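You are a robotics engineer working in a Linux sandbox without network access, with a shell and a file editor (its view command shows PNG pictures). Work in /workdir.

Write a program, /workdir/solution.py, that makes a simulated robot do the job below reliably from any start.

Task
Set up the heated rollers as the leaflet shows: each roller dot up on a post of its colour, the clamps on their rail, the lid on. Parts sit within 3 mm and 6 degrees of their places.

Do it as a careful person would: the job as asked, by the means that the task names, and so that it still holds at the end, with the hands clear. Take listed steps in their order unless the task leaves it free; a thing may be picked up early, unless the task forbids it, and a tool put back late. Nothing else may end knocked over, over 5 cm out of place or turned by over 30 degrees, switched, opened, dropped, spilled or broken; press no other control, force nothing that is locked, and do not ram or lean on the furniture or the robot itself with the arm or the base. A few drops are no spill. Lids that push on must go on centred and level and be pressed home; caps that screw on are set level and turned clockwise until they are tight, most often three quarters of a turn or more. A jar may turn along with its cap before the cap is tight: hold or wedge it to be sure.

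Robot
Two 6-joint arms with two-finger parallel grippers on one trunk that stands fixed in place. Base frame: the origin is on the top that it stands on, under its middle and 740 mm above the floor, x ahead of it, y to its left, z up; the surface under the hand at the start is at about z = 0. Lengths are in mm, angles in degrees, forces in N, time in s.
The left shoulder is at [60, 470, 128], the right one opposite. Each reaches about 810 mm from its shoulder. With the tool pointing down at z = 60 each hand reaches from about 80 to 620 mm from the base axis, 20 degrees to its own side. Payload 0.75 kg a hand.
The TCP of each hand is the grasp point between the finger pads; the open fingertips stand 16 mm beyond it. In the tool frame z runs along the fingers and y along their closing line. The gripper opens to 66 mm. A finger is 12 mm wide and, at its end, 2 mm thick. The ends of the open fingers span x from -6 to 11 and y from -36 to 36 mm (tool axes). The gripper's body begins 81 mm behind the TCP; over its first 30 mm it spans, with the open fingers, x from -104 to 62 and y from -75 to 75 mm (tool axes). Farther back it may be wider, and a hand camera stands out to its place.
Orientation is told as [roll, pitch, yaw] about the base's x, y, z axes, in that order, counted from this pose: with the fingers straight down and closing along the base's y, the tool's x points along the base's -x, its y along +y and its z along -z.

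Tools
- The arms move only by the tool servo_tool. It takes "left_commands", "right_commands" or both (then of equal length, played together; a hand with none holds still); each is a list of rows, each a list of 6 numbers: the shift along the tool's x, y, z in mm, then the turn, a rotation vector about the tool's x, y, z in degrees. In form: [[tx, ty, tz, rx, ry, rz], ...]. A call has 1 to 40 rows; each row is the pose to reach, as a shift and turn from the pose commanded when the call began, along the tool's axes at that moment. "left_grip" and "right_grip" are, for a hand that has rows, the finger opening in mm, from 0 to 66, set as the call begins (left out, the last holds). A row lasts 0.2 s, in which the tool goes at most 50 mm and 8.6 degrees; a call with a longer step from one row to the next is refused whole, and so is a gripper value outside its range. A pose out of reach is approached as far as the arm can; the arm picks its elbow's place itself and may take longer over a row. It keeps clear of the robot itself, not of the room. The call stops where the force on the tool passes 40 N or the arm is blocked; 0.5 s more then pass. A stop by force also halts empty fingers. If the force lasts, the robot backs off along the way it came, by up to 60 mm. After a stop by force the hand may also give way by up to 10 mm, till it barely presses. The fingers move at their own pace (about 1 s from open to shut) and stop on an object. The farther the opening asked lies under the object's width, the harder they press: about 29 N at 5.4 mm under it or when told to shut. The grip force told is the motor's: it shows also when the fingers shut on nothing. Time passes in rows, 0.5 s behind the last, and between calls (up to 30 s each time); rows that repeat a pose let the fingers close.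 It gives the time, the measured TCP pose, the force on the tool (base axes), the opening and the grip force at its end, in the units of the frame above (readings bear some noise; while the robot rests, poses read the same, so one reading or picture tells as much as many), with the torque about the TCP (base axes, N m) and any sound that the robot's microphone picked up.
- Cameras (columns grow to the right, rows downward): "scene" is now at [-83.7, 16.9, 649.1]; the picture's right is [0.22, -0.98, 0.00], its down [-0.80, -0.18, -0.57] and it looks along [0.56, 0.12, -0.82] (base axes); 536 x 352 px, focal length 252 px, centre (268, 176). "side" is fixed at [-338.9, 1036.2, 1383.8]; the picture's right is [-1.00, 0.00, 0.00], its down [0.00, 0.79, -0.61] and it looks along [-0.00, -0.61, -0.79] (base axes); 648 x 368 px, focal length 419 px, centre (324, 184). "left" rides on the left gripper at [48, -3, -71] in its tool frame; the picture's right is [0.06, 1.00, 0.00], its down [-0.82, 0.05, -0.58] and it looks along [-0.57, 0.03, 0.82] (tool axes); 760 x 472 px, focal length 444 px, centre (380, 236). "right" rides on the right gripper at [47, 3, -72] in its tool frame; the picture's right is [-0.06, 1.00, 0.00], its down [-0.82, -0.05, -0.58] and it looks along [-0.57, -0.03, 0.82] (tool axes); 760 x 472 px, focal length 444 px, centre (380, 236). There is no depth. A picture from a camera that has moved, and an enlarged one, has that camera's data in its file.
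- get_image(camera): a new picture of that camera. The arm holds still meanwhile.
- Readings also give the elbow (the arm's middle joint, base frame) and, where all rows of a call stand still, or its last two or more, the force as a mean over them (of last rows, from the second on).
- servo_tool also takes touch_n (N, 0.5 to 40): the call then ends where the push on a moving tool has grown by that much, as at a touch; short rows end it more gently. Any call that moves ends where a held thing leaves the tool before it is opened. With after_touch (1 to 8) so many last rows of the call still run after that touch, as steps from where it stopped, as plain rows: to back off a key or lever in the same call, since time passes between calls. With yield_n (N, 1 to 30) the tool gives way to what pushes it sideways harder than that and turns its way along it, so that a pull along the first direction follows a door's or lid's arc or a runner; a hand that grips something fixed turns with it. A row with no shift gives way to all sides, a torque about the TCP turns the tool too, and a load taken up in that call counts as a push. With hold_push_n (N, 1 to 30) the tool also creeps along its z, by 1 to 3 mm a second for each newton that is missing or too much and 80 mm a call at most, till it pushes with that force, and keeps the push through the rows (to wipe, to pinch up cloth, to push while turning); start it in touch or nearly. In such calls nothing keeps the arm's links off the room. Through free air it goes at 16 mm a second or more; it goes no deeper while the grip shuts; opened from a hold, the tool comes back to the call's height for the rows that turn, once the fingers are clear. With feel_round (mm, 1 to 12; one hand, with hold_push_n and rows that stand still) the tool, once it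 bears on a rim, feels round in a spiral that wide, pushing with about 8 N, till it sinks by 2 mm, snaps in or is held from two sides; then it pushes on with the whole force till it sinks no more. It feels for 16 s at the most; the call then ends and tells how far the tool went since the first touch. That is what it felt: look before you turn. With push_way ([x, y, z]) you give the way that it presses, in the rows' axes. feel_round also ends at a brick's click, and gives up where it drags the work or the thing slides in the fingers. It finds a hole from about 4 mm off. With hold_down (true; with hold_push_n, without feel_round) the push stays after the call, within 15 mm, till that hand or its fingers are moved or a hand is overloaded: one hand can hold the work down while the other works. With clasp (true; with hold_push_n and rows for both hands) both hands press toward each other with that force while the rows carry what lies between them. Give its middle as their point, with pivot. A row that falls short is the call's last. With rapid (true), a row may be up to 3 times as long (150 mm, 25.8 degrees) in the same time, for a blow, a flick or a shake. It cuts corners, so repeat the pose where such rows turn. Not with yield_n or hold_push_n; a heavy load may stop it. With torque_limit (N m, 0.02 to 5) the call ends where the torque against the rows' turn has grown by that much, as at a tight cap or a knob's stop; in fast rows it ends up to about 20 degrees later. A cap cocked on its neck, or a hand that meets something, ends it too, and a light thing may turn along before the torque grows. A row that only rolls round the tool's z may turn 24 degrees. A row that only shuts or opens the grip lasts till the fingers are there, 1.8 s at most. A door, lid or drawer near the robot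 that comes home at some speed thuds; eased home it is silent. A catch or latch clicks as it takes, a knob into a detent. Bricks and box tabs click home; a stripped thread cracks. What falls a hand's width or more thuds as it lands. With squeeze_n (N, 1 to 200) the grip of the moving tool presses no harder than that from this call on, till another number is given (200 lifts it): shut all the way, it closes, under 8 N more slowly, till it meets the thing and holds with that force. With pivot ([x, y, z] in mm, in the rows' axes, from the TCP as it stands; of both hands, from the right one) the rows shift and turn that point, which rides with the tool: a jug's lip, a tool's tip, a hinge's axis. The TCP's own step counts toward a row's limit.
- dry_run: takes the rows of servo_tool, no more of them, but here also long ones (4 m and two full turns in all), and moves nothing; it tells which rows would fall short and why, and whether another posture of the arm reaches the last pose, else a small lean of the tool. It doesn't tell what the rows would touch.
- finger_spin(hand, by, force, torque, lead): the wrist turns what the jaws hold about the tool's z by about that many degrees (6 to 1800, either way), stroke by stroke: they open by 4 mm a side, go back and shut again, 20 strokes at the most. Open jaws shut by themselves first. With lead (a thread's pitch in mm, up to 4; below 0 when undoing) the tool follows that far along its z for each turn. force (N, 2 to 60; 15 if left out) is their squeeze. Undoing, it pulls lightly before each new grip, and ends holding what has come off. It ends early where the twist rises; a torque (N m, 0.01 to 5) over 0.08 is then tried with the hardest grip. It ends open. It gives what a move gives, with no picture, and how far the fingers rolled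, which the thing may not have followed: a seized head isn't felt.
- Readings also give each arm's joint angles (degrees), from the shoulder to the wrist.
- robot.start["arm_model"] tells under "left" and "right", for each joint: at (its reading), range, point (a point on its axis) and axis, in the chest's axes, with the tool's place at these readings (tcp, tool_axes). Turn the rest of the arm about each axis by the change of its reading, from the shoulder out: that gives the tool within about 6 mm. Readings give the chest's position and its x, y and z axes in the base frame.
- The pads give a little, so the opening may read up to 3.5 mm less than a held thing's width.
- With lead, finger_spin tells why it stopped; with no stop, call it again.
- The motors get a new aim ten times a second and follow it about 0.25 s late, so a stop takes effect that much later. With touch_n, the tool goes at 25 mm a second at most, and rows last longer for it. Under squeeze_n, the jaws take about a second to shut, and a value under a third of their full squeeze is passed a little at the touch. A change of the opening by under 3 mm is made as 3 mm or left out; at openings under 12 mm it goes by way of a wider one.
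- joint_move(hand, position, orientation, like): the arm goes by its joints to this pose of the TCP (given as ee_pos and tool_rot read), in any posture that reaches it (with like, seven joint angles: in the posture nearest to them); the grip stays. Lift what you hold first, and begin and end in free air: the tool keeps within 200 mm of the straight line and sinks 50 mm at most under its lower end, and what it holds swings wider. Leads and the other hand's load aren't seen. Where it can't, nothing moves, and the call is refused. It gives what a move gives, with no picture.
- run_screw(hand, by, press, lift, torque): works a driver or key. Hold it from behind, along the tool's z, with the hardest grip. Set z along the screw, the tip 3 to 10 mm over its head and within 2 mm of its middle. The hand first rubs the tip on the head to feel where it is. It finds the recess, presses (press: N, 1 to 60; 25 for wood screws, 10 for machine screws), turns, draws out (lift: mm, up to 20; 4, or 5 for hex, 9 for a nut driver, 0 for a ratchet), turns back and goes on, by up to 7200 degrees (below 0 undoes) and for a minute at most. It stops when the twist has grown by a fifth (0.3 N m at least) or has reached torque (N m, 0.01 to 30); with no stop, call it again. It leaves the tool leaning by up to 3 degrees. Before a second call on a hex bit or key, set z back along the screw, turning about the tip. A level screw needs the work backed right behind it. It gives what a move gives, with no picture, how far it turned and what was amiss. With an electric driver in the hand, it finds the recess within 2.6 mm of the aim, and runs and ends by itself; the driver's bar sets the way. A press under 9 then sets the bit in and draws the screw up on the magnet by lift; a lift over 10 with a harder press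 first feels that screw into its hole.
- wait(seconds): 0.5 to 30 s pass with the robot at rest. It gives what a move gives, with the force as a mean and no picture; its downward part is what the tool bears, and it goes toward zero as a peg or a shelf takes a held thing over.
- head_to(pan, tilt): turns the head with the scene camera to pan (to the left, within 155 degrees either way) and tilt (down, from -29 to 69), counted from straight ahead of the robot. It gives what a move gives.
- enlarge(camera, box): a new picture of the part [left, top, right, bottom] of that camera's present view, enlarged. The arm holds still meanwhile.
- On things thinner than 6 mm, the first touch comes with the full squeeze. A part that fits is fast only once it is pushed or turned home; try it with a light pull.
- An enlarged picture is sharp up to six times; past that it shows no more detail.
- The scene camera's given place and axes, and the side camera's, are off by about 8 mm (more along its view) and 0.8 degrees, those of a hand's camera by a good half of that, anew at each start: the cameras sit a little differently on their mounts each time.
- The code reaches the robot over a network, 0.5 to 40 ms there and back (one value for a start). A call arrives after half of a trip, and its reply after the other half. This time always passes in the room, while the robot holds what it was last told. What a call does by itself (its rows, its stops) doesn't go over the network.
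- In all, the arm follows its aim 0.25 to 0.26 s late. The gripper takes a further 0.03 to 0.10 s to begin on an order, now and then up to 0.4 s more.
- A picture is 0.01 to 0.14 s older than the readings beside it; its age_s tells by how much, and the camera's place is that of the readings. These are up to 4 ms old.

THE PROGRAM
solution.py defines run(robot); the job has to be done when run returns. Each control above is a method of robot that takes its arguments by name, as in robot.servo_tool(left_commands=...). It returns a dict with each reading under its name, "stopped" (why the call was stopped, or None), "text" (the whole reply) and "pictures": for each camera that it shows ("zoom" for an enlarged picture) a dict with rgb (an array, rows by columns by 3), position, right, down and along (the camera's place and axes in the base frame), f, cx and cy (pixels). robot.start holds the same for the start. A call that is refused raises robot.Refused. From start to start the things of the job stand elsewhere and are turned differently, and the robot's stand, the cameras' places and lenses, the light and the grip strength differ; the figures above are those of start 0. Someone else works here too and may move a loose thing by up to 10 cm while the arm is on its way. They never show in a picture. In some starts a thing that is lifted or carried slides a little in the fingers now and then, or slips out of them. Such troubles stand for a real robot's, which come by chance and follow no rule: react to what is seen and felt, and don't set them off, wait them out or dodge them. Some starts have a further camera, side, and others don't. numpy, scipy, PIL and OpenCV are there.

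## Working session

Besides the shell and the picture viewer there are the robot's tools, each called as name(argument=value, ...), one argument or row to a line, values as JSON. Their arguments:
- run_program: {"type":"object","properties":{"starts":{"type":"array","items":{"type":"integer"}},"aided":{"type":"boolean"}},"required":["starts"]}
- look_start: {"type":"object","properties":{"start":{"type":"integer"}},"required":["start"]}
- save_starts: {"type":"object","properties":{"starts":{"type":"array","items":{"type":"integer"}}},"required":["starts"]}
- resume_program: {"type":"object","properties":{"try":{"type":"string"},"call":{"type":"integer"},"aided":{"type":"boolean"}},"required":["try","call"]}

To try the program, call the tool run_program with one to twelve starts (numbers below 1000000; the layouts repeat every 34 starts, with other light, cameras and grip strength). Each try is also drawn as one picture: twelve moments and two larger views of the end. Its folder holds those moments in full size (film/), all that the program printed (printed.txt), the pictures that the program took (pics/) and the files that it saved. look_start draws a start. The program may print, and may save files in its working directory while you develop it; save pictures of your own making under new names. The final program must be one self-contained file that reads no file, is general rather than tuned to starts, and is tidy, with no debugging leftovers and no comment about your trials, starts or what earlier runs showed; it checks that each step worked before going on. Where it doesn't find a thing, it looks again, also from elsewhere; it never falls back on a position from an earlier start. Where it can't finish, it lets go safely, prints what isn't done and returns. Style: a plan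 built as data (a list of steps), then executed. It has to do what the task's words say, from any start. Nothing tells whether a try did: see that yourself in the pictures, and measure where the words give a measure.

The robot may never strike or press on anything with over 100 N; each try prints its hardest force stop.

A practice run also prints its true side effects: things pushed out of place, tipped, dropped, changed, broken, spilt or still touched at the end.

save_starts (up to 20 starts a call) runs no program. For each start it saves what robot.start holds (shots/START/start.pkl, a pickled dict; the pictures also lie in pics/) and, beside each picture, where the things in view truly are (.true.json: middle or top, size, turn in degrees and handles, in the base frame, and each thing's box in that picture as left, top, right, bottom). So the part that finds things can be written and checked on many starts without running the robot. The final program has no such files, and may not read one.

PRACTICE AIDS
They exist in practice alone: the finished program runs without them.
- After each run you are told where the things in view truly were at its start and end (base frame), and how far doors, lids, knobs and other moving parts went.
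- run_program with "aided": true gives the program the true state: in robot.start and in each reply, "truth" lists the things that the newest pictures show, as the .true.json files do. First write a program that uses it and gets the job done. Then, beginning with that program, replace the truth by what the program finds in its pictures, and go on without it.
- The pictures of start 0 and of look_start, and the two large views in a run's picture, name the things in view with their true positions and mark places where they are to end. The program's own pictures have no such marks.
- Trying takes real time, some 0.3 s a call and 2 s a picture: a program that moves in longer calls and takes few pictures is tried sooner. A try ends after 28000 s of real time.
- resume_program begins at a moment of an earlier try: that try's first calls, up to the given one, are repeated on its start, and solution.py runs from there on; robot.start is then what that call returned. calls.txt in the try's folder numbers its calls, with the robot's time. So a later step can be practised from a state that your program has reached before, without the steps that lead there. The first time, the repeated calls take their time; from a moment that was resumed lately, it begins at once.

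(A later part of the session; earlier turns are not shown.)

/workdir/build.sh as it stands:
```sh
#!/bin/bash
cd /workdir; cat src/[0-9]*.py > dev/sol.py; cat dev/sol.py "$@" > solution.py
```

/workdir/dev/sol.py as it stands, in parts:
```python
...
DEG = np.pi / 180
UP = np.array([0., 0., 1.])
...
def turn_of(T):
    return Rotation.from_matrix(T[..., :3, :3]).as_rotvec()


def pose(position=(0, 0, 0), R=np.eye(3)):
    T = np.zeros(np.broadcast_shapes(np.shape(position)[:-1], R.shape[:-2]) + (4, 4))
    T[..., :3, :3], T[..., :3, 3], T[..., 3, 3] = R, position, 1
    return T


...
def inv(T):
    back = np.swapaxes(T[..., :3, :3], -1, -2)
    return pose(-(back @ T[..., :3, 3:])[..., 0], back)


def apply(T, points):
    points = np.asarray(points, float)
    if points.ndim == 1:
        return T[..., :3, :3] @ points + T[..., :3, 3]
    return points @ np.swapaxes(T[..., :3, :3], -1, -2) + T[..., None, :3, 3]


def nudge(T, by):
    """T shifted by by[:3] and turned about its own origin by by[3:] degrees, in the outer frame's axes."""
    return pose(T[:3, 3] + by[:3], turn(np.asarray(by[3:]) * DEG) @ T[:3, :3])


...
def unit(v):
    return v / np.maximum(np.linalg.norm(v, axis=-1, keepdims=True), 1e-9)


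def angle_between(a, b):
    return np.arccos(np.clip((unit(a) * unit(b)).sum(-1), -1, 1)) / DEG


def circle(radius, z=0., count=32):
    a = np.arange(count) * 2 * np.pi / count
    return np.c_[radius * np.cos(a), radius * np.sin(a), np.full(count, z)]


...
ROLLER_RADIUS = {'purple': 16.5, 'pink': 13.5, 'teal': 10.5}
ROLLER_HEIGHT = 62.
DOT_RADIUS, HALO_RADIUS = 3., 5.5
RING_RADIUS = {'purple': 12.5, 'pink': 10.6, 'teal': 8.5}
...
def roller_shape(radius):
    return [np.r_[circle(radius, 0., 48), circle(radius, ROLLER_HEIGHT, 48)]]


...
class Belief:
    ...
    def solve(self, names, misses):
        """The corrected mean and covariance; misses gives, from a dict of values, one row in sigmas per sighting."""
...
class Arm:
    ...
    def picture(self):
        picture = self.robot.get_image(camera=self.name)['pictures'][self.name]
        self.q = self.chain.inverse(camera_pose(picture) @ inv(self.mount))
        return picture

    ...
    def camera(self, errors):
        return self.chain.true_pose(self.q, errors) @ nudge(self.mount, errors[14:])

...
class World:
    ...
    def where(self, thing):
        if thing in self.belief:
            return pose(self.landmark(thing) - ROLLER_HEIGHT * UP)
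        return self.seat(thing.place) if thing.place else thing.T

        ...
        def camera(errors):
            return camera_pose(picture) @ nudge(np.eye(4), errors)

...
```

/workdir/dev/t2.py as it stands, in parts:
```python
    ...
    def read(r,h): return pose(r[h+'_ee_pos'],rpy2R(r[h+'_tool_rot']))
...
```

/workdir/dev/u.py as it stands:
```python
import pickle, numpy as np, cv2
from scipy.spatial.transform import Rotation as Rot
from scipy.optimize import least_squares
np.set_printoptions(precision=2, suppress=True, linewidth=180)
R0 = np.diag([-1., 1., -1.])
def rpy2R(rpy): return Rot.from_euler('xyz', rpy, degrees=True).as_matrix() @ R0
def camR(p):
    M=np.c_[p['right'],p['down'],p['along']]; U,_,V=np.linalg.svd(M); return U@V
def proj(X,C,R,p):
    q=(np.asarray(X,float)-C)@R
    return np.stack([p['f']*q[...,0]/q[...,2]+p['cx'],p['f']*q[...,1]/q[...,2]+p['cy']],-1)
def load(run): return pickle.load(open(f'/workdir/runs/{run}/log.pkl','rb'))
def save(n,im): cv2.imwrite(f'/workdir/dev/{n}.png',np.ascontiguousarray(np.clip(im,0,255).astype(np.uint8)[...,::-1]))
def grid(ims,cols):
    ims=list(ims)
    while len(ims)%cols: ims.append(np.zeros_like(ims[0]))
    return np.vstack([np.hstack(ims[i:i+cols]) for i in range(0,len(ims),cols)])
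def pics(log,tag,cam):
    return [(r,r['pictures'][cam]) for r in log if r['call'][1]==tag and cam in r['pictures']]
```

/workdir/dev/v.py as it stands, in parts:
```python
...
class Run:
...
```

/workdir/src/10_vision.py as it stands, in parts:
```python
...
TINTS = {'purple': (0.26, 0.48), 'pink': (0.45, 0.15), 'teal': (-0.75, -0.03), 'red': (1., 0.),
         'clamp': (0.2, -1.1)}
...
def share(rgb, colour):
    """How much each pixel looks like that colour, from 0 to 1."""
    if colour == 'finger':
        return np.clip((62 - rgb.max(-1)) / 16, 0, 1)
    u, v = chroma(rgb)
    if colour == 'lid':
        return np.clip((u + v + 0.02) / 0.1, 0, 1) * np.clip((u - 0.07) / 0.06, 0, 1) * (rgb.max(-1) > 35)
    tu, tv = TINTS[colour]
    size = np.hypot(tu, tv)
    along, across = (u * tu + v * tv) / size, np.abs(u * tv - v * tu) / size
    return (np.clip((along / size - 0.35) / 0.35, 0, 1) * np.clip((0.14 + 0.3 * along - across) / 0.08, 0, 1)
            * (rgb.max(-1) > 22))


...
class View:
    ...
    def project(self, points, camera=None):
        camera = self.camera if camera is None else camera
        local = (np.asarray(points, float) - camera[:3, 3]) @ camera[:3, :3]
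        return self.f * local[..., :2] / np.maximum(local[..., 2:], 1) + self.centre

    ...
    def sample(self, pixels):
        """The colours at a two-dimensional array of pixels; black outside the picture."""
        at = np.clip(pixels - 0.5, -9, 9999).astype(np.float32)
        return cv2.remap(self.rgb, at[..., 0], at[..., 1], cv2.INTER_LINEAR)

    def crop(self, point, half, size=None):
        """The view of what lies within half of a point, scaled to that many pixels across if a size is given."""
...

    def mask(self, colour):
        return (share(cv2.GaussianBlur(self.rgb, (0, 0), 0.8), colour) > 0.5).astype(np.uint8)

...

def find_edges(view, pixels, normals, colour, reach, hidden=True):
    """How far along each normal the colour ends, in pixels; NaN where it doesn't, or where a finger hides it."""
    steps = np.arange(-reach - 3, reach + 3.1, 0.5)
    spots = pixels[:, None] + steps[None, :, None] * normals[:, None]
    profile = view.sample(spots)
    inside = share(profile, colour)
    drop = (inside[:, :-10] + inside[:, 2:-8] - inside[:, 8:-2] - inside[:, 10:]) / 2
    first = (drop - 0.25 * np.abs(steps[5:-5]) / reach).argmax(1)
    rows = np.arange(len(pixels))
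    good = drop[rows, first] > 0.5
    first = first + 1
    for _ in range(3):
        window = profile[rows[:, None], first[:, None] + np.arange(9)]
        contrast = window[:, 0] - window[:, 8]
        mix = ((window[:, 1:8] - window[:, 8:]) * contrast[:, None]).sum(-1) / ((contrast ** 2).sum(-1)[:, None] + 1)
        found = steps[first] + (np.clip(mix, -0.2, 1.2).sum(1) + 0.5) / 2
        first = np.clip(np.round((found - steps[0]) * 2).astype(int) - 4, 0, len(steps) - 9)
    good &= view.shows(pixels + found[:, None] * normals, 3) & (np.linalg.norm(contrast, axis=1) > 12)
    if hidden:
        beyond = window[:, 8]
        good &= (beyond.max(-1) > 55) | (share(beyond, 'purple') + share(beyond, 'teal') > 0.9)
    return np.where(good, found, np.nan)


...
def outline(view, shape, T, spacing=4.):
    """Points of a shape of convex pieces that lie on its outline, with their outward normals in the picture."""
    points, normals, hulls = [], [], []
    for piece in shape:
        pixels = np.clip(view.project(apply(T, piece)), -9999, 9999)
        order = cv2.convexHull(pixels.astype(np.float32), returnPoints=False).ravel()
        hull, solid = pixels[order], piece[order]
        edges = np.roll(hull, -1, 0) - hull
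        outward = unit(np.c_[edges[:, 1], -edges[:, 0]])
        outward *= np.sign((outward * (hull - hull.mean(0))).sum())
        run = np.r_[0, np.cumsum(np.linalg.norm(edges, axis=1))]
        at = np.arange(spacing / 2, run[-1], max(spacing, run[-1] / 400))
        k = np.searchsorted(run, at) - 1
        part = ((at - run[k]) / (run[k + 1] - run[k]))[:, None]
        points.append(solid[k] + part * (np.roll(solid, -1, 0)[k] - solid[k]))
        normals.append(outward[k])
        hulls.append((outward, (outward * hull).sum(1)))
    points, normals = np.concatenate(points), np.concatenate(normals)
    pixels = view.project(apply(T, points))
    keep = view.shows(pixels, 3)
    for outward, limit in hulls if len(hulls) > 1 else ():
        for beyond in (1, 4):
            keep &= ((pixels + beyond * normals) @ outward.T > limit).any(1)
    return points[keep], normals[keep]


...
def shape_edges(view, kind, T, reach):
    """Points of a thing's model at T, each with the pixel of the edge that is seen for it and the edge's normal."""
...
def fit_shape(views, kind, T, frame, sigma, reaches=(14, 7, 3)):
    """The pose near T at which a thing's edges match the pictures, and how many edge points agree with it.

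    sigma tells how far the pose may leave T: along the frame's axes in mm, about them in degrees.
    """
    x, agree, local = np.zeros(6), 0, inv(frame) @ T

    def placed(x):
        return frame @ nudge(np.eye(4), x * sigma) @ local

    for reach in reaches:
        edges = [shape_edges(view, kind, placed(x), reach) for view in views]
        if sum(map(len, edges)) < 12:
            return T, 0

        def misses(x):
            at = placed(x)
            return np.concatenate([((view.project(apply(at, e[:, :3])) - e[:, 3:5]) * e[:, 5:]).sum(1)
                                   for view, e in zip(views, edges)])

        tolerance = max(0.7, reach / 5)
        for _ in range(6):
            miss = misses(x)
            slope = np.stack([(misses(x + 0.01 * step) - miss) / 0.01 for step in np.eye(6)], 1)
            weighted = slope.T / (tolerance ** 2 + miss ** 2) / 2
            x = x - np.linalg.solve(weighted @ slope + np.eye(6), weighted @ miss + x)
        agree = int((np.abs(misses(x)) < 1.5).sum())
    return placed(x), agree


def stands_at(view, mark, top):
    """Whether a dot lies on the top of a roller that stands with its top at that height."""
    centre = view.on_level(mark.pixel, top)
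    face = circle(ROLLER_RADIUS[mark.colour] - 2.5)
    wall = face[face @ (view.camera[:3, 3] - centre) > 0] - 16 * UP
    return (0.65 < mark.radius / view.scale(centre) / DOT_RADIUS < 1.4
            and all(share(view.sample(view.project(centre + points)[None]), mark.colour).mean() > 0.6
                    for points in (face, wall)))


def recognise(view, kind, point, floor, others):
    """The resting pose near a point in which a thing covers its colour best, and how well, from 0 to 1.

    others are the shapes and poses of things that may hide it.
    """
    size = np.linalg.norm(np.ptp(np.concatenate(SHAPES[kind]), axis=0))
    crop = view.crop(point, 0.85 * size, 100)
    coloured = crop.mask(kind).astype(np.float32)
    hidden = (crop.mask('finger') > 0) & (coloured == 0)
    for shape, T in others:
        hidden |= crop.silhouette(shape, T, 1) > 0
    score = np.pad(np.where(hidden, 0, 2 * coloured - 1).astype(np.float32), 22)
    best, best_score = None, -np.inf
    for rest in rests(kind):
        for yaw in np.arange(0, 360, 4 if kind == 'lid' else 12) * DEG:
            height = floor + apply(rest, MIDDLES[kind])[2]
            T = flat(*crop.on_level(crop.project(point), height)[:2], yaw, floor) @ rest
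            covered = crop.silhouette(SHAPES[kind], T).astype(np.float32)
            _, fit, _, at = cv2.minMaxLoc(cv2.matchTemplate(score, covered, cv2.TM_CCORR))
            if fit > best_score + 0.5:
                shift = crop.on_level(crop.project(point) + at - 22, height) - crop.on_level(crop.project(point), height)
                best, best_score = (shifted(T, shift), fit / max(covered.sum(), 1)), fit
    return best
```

View /workdir/dev/g.png

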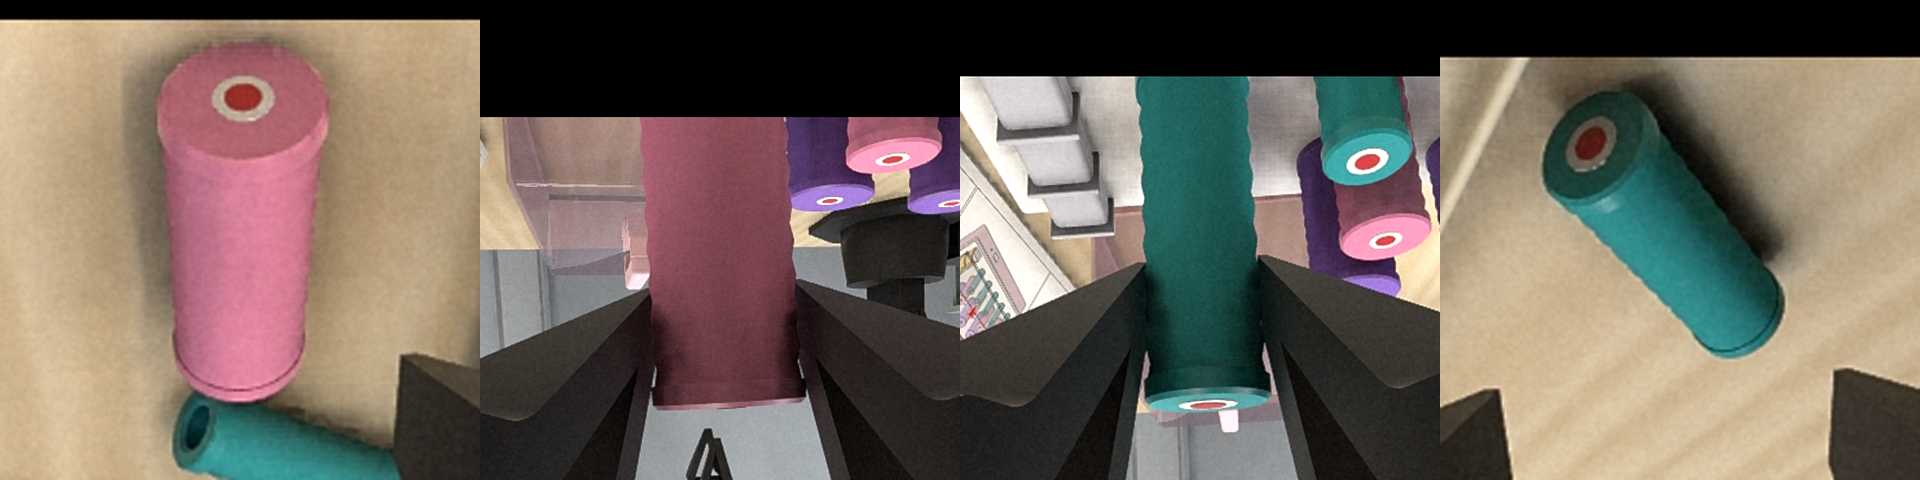

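```bash
cd /workdir && python - <<'EOF'
import re
for run in ('010_start3','010_start13'):
    L=open(f'runs/{run}/trace.txt').read().split('\n'); out=[];cur=None
    for l in L:
        if 'PUT' in l: cur=[l.split('PUT')[1].strip()[2:6]+' '+l.split('lean')[1]]; out.append(cur)
        elif 'PICK' in l: cur=None
        elif cur is not None:
            if 'look' in l: cur.append('H'+re.sub(r'\s+',' ',l.split(' H ')[1]))
            if 'glide' in l: cur.append(re.sub(r'\s+',' ',l.split('glide r')[1].split('rot')[0].replace('miss','')).replace('[ ','[').strip())
            if 'grip' in l: cur.append('G')
    for c in out[3:]: print(' '.join(c))
EOF
```

```text
Traceback (most recent call last):
  File "<stdin>", line 9, in <module>
IndexError: list index out of range
```

```bash
cd /workdir && cat > dev/puts.py <<'EOF'
import re,sys,glob
for run in sys.argv[1:]:
    L=open(glob.glob(f'/workdir/runs/{run}')[0]+'/trace.txt').read().split('\n'); out=[];cur=None
    for l in L:
        if ' PUT ' in l: cur=[l.split()[0][1:]+' '+l.split('PUT')[1].strip()[2:6]+('T' if 'table' in l else '')+l.split('lean')[1]]; out.append(cur)
        elif 'PICK' in l or 'SURVEY' in l: cur=None
        elif cur is not None and l.startswith('['):
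            if ' look ' in l: cur.append('H'+re.sub(r'\s+',' ',l.split(' H ')[1]))
            if ' glide ' in l: cur.append(re.sub(r'\s+',' ',l.split('glide ')[1][1:].split('rot')[0].replace(' miss ','')).replace('[ ','[').strip())
            if ' grip ' in l: cur.append('G')
            if 'TROUBLE' in l: cur.append('!'+l.split('TROUBLE')[1])
    for c in out: print(' '.join(c))
EOF
python dev/puts.py 010_start3;  python dev/puts.py 010_start13 | tail -9
```

```text
32 purp 0 H[330.7 -29. -2.5] z168[-0.1 0.2 1.5] z165[0. 0.1 1.7] z142[-0.2 0.4 -3.7] z110[-0.2 0.9 0.2] G z165[0.2 -0.2 -8.2]
47 purp 10 H[330.9 -29. -2.5] z167[-0.6 -0.6 3.8] z164[-0.2 -0.4 2.7] z141[0.6 0.5 -0.3] z109[1.4 1. 1.6] G z165[0.4 -0.7 2.2]
62 purp 10 H[330.9 -28.9 -2.5] z166[-0.6 0.9 -1.1] z163[0.4 0.7 -1.1] z140[0.2 0. -1. ] z108[1.3 1.3 0.5] G z164[0.2 0.3 -4.4]
77 purp 20 H[330.9 -29. -2.5] z168[0.7 0.1 0.1] z142[0.4 0.4 0.2] z110[1.4 1.2 7.6] z110[1.4 1.4 2. ] z110[1.6 1.4 1. ] G z166[-5.7 -6.7 -1.1]
93 pink 0 H[331. -29. -2.5] z168[-0.6 -3.8 -5.4] z165[0.1 0.1 -2.1] z142[0.7 0.5 2.7] z110[0.4 1.2 3. ] z110[0.4 1.4 1. ] G z163[-0.1 -0.8 3. ]
109 pink 0 H[331. -29. -2.5] z169[1.5 1. 2.4] z166[0.1 -0.4 -2.6] z143[-0.2 -0.1 0.9] z111[0.9 0.8 4.4] z111[1.1 0.8 2.8] z111[0.4 -0.2 -2.2] G z163[-1.2 -3. -1. ]
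126 pink 0 H[330.9 -29. -2.5] z169[0.9 0.5 7.7] z166[0.9 -0.8 -1.3] z166[-0.8 -1.6 -4.5] z166[-0.3 1.2 -4.3] z166[-0.3 0.3 -0.8] z143[-0. -0.1 1. ] z111[1. 1.1 2.1] z111[1.1 1.4 -1. ] G z163[-1.1 -2.2 -6.4] H[330.9 -29. -2.5]
149 pink 60 H[331. -29. -2.5] z162[-0.5 -0.7 -1.1] z159[0.2 -0.4 0.1] z136[0.9 3. 13.2] z136[2. 3.7 12.7] z136[0.4 -1.1 -1.4] z104[-1.5 4.1 -6.7] z104[-2.4 -1. -6.8] z104[-2.6 -1.8 -3.5] G z158[1.1 0.5 -0.6]
168 teal 0 H[329.6 -33.7 -4.2] z169[0.7 -0.2 -1.7] z143[0.5 0.3 1.6] z111[0.4 1.3 0.3] G z164[2.4 0.6 0.8]
182 teal 0 H[329.6 -33.7 -4.1] z171[1.4 -0.2 -6.2] z168[1. -0.3 -3.1] z168[1.1 -0.4 -2. ] z168[1.3 -0.6 -0.6] z168[0.4 -0.8 -1.5] z145[-0.2 1. 0.5] z113[0. 1.4 0.7] G z169[1.7 -0.8 -4.4]
200 teal 0 H[329.7 -33.6 -4.1] z171[1.6 -1.9 -2.7] z168[1.2 -0.4 2.5] z168[1.6 1.9 2.2] z168[-0.1 -2. -1.1] z168[0.7 -0.1 2.1] z145[1.7 1.2 5.4] z145[1.3 0.3 -0.8] z113[1.7 0.8 3. ] z113[1.5 0.5 1.2] G z169[-0.2 -1. 2.1]
220 teal 0 H[329.6 -33.7 -4.2] z171[0.4 -0.6 -2.5] z168[-0.1 -0.2 -0. ] z145[0.1 1.3 3.8] z113[0.1 1.7 1.3] G z165[1.1 -1.3 3.7] H[329.6 -33.7 -4.2]
240 teal 40 H[329.6 -33.7 -4.2] z162[0.6 0.3 -0.3] z136[1.5 2.2 11.6] z136[2.3 3. 11.6] z136[2.1 3. 11.4] ! the teal part does not go down ! a move was refused (row 1 steps farther than a row can; nothing moved)
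148 pink 0 H[343.9 -45.7 179.6] z169[1.4 1.7 -0.9] z166[0.8 0.3 0.7] z166[0.1 -0.7 2. ] z143[-0.1 0.3 3. ] z111[0.9 1. 3.3] z111[0.8 1.3 0.5] G z164[-1.2 -1.2 4.3]
165 pink 15 H[343.8 -45.8 179.7] z169[1.8 -0. -2. ] z166[0.5 -0.7 -0.2] z166[-0.2 0.3 -0.5] z143[0. 0.6 0.5] z111[-0.3 -0. -1. ] G z163[0.9 0.3 -4.2]
183 teal 20 H[343.7 -45.8 179.7] z167[0.3 -0.2 4.3] z164[-0.8 0.7 -3.8] z164[-0.6 -0.4 -4.1] z164[-0.6 -1.4 1.9] z164[1.2 -0.9 -3.7] z141[0.1 -0.1 -2.5] z109[1.6 1.9 -0.1] G z164[0. -2.9 -9.3]
201 teal 20 H[343.7 -45.8 179.7] z166[1.9 2. 0.4] z163[-0.1 -0.2 -4. ] z163[0.4 0.5 1.7] z163[-0.5 0.2 1.3] z140[0.3 0.6 3.5] z108[1.1 2.3 5.5] z108[1.3 2.1 3.1] z108[1.1 1.4 2.5] G z166[-5.6 -8.6 -2.8]
222 teal 10 H[343.8 -45.8 179.7] z170[0.3 -1. -0.6] z144[1.3 0.3 2.4] z112[2.3 1.3 5.1] z112[2.1 1.4 2.8] z112[2.3 1.3 1.5] G z168[-8.6 -4.7 -4.2]
248 teal 10 H[343.9 -45.9 179.6] z169[0. -0.7 5. ] z166[-0.7 -0.4 -0.7] z166[0.9 0.3 0.5] z166[1.3 1.2 0.8] z166[0.4 -1.2 -2. ] z143[-0.1 -0.1 -0.6] z111[-0.2 2.8 4.7] z111[-0. 2.7 0.5] G z166[2.6 -2.7 -2.9]
268 teal 20 H[343.9 -45.8 179.7] z167[1.2 -0.1 -0.5] z164[-0.2 -0. -1.9] z141[0. 0.2 1.2] z109[0.5 2.9 2.3] z109[0.6 2.7 1.8] G z166[-0.8 -5.1 -5. ]
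293 clam 0 H[343.9 -45.8 179.7] z121[1.4 -0.2 -0.4] z118[0.5 0. -1.7] z97[0.1 1.1 2.2] z91[-0.4 0.5 -0.2] G z144[2. 0.3 -0. ]
327 clam 0 H[343.9 -45.8 179.7] z123[1.7 -1.2 -0.9] z120[-0.1 -0.8 -1.7] z120[0.1 -0.8 -0.8] z120[0.7 0.6 -1.1] z120[-1.2 -2.1 -1.2] z99[-0.8 0.2 2.5] z93[0.2 -0. 0.2] G z146[-1.5 -1. 1.7]
```

```bash
cd /workdir && cat > dev/ed.py <<'EOF'
def sub(path, old, new, count=1):
    path='/workdir/src/'+path
    s=open(path).read(); assert old in s, (path, old); open(path,'w').write(s.replace(old,new,count))
def between(path, start, end, new):
    """replace from start up to (not including) end"""
    path='/workdir/src/'+path
    s=open(path).read(); i=s.index(start); j=s.index(end,i+1) if end else len(s); open(path,'w').write(s[:i]+new+s[j:])
EOF
cd dev && python - <<'EOF'
from ed import *
sub('00_head.py',"DOT_RADIUS, HALO_RADIUS = 3., 5.5","DOT_RADIUS, HALO_RADIUS = 2.95, 4.8")
sub('00_head.py','''    return [np.r_[circle(radius, 0., 48), circle(radius, ROLLER_HEIGHT, 48)]]
''','''    """The slim body between its two rims; the dot stands a little proud of the upper one."""
    return [np.r_[circle(radius - less, low, 48), circle(radius - less, high, 48)]
            for less, low, high in ((0.05, 0., 3.), (0.62, 3., 58.3), (0.05, 58.3, ROLLER_HEIGHT - 0.7))]
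''')
p='10_vision.py'
sub(p,'''    if colour == 'finger':
        return np.clip((62 - rgb.max(-1)) / 16, 0, 1)
''','')
sub(p,'''    def mask(self, colour):''','''    def black_out(self, zone):
        """Make the robot's dark parts within a zone pure black, like all that lies outside the picture."""
        smooth = cv2.GaussianBlur(self.rgb, (0, 0), 1)
        dark = zone & (smooth.max(-1) < 60) & (sum(share(smooth, colour) for colour in TINTS) < 0.8)
        self.rgb[cv2.dilate(dark.astype(np.uint8), np.ones((3, 3), np.uint8)) > 0] = 0

    def mask(self, colour):''')
sub(p,"def find_edges(view, pixels, normals, colour, reach, hidden=True):","def find_edges(view, pixels, normals, colour, reach):")
sub(p,'''    if hidden:
        beyond = window[:, 8]
        good &= (beyond.max(-1) > 55) | (share(beyond, 'purple') + share(beyond, 'teal') > 0.9)
    return np.where(good, found, np.nan)''','''    past = view.sample(pixels[:, None] + (found[:, None, None] + np.arange(1, 5)[:, None]) * normals[:, None])
    return np.where(good & (past.max(-1).min(1) > 3), found, np.nan)''')
sub(p,"    hidden = (crop.mask('finger') > 0) & (coloured == 0)\n","    hidden = crop.rgb.max(-1) < 4\n")
sub(p,"        for beyond in (1, 4):\n","        for beyond in (0.3, 1, 4):\n")
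between(p,"    sigma tells how far the pose may leave T","def stands_at",'''    sigma tells how far the pose may leave T: along the frame's axes in mm, about them in degrees.
    A seventh unknown takes up how much all edges seem to lie outward or inward.
    """
    x, agree, local = np.zeros(7), 0, inv(frame) @ T

    def placed(x):
        return frame @ nudge(np.eye(4), x[:6] * sigma) @ local

    for reach in reaches:
        edges = [shape_edges(view, kind, placed(x), reach) for view in views]
        if sum(map(len, edges)) < 12:
            return T, 0

        def misses(x):
            at = placed(x)
            return 0.25 * x[6] + np.concatenate([((view.project(apply(at, e[:, :3])) - e[:, 3:5]) * e[:, 5:]).sum(1)
                                                 for view, e in zip(views, edges)])

        tolerance = max(0.7, reach / 5)
        for _ in range(6):
            miss = misses(x)
            slope = np.stack([(misses(x + 0.01 * step) - miss) / 0.01 for step in np.eye(7)], 1)
            weighted = slope.T / (tolerance ** 2 + miss ** 2) / 2
            x = x - np.linalg.solve(weighted @ slope + np.eye(7), weighted @ miss + x)
        agree = int((np.abs(misses(x)) < 1.5).sum())
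    return placed(x), agree


''')
EOF
cd .. && ./build.sh && cd dev && cat > r3.py <<'EOF'
from v import *
import sol
for name in ('010_start3','010_start13'):
  r=Run(name)
  for n,kind,T0,T1,cams in r.fits:
    if kind in ROLLER_RADIUS and T0[2,3]>60:
        v=r.view(n,cams[0][0]); v.black_out(np.arange(472)[:,None]+np.zeros(760)>130)
        y=v.camera[:3,0]*[1,1,0]; y=unit(y); F=pose(apply(T0,49*UP),np.c_[np.cross(y,UP),y,UP])
        out=[]
        for sg in ((8,3,8,2,8,1),(1.5,1.5,4,1,4,1)):
            T,a=fit_shape([v],kind,T0,F,sg,(24,12,6,3)); d=inv(F)@T@inv(T0)@F
            out.append('%3d top %s pitch %.1f foot %s'%(a,d[:3,3],turn_of(d)[1]/DEG,(F[:3,:3].T@(T[:3,3]-T0[:3,3]))[:2]))
        print(n,kind[:4],'%.0f'%angle_between(v.camera[:3,2],-UP),*out,' old foot',(F[:3,:3].T@(T1[:3,3]-T0[:3,3]))[:2])
EOF
python r3.py
```

```text
34 purp 35 230 top [ 0.4 -0.1 -0.5] pitch -0.2 foot [0.5 0. ] 230 top [ 0.3 -0.1 -0.5] pitch -0.2 foot [0.5 0. ]  old foot [1.2 0.1]
49 purp 45 171 top [-0.1 -0.2  0.3] pitch 0.2 foot [-0.3 -0. ] 171 top [-0.1 -0.2  0.3] pitch 0.2 foot [-0.3 -0. ]  old foot [0.6 0.1]
64 purp 45 220 top [-0.1 -0.2  0.3] pitch -0.2 foot [ 0.1 -0.1] 220 top [-0.1 -0.2  0.3] pitch -0.2 foot [ 0.1 -0.1]  old foot [1. 0.]
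79 purp 56 237 top [ 0.2 -0.1 -0.1] pitch -0.1 foot [ 0.2 -0.2] 237 top [ 0.2 -0.1 -0.1] pitch -0.1 foot [ 0.2 -0.2]  old foot [ 1.5 -0.2]
95 pink 35 209 top [-0.1 -0.1 -0.3] pitch -0.1 foot [-0.  -0.3] 210 top [-0.1 -0.1 -0.3] pitch -0.1 foot [-0.  -0.3]  old foot [ 1.  -0.2]
111 pink 35 215 top [ 0.2 -0.2 -0.2] pitch -0.1 foot [0.3 0.2] 214 top [ 0.2 -0.2 -0.2] pitch -0.1 foot [0.3 0.2]  old foot [1.2 0.3]
128 pink 35 192 top [ 0.2 -0.2  0.1] pitch -0.0 foot [ 0.2 -0. ] 190 top [ 0.2 -0.2  0.1] pitch -0.0 foot [ 0.2 -0. ]  old foot [1.2 0. ]
151 pink 95  88 top [-2.4 -0.2  0.6] pitch -3.2 foot [ 0.3 -0.6]  85 top [-1.8 -0.2  0.5] pitch -2.4 foot [ 0.3 -0.5]  old foot [ 5.2 -0.4]
170 teal 35 151 top [-0.  -0.2 -0.4] pitch -0.2 foot [ 0.1 -0. ] 151 top [-0.  -0.2 -0.4] pitch -0.2 foot [ 0.1 -0. ]  old foot [1.2 0.1]
184 teal 35 181 top [ 0.2 -0.1 -0.2] pitch -0.6 foot [ 0.7 -0.7] 180 top [ 0.2 -0.2 -0.2] pitch -0.6 foot [ 0.8 -0.7]  old foot [ 2.  -0.7]
202 teal 35 124 top [ 0.7 -0.2 -0.6] pitch -0.4 foot [1.1 0.2] 123 top [ 0.7 -0.2 -0.6] pitch -0.4 foot [1.1 0.2]  old foot [2.3 0.3]
222 teal 35 173 top [ 0.  -0.2  0.4] pitch -0.4 foot [ 0.4 -0.6] 173 top [ 0.  -0.2  0.4] pitch -0.4 foot [ 0.4 -0.6]  old foot [ 1.8 -0.5]
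243 teal 74  76 top [ 2.1 -0.2  1.2] pitch 10.4 foot [-6.7 -0.6]  74 top [ 0.3 -0.2  1.1] pitch 7.2 foot [-5.8 -0.6]  old foot [ 1.1 -0.4]
33 purp 45 251 top [ 0.1  0.2 -0.3] pitch -0.0 foot [0.1 0.4] 251 top [ 0.1  0.2 -0.3] pitch -0.0 foot [0.1 0.4]  old foot [0.9 0.2]
52 purp 36 204 top [ 0.3  0.2 -0.2] pitch -0.1 foot [ 0.4 -0.1] 203 top [ 0.3  0.2 -0.2] pitch -0.1 foot [ 0.4 -0.1]  old foot [ 1.2 -0.1]
70 purp 36 189 top [ 0.9  0.2 -0.7] pitch 0.1 foot [0.8 0.4] 188 top [ 0.9  0.2 -0.7] pitch 0.1 foot [0.8 0.4]  old foot [1.4 0.4]
90 purp 35 181 top [0.6 0.2 0.7] pitch -0.8 foot [1.3 0.5] 192 top [0.6 0.2 0.8] pitch -1.0 foot [1.5 0.4]  old foot [2.2 0.4]
112 pink 55 245 top [0.5 0.2 0.1] pitch -0.1 foot [ 0.6 -0.1] 245 top [0.5 0.2 0.1] pitch -0.1 foot [ 0.6 -0.1]  old foot [ 1.5 -0.2]
129 pink 46 226 top [ 1.   0.2 -0.3] pitch -0.1 foot [1.1 0.3] 226 top [ 1.   0.2 -0.3] pitch -0.1 foot [1.1 0.3]  old foot [2.1 0.3]
150 pink 35 228 top [ 0.1  0.1 -0.1] pitch 0.1 foot [0.  0.6] 228 top [ 0.1  0.1 -0.1] pitch 0.1 foot [0.  0.6]  old foot [0.9 0.5]
167 pink 20 205 top [ 0.6  0.2 -2.3] pitch -0.1 foot [0.7 0.1] 205 top [ 0.6  0.2 -2.3] pitch -0.1 foot [0.7 0.1]  old foot [1. 0.]
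185 teal 56 227 top [-0.1  0.2  0.3] pitch -0.5 foot [ 0.3 -0.1] 227 top [-0.1  0.2  0.3] pitch -0.5 foot [ 0.3 -0.1]  old foot [ 1.6 -0.2]
203 teal 55 226 top [-0.2  0.1  0.3] pitch -0.3 foot [0.1 0.5] 226 top [-0.2  0.1  0.3] pitch -0.3 foot [0.1 0.5]  old foot [1.3 0.4]
224 teal 46 185 top [-0.   0.2  0.3] pitch -0.4 foot [ 0.3 -0. ] 185 top [-0.   0.2  0.3] pitch -0.4 foot [ 0.3 -0. ]  old foot [1.9 0.1]
250 teal 45 212 top [-0.3  0.1  1.1] pitch -0.3 foot [-0.1  0. ] 212 top [-0.3  0.1  1.1] pitch -0.3 foot [-0.1  0. ]  old foot [ 1.8 -0.1]
270 teal 55 231 top [ 1.   0.2 -1. ] pitch -0.2 foot [ 1.2 -0.4] 232 top [ 1.   0.2 -1. ] pitch -0.2 foot [ 1.2 -0.4]  old foot [ 2.5 -0.4]
```

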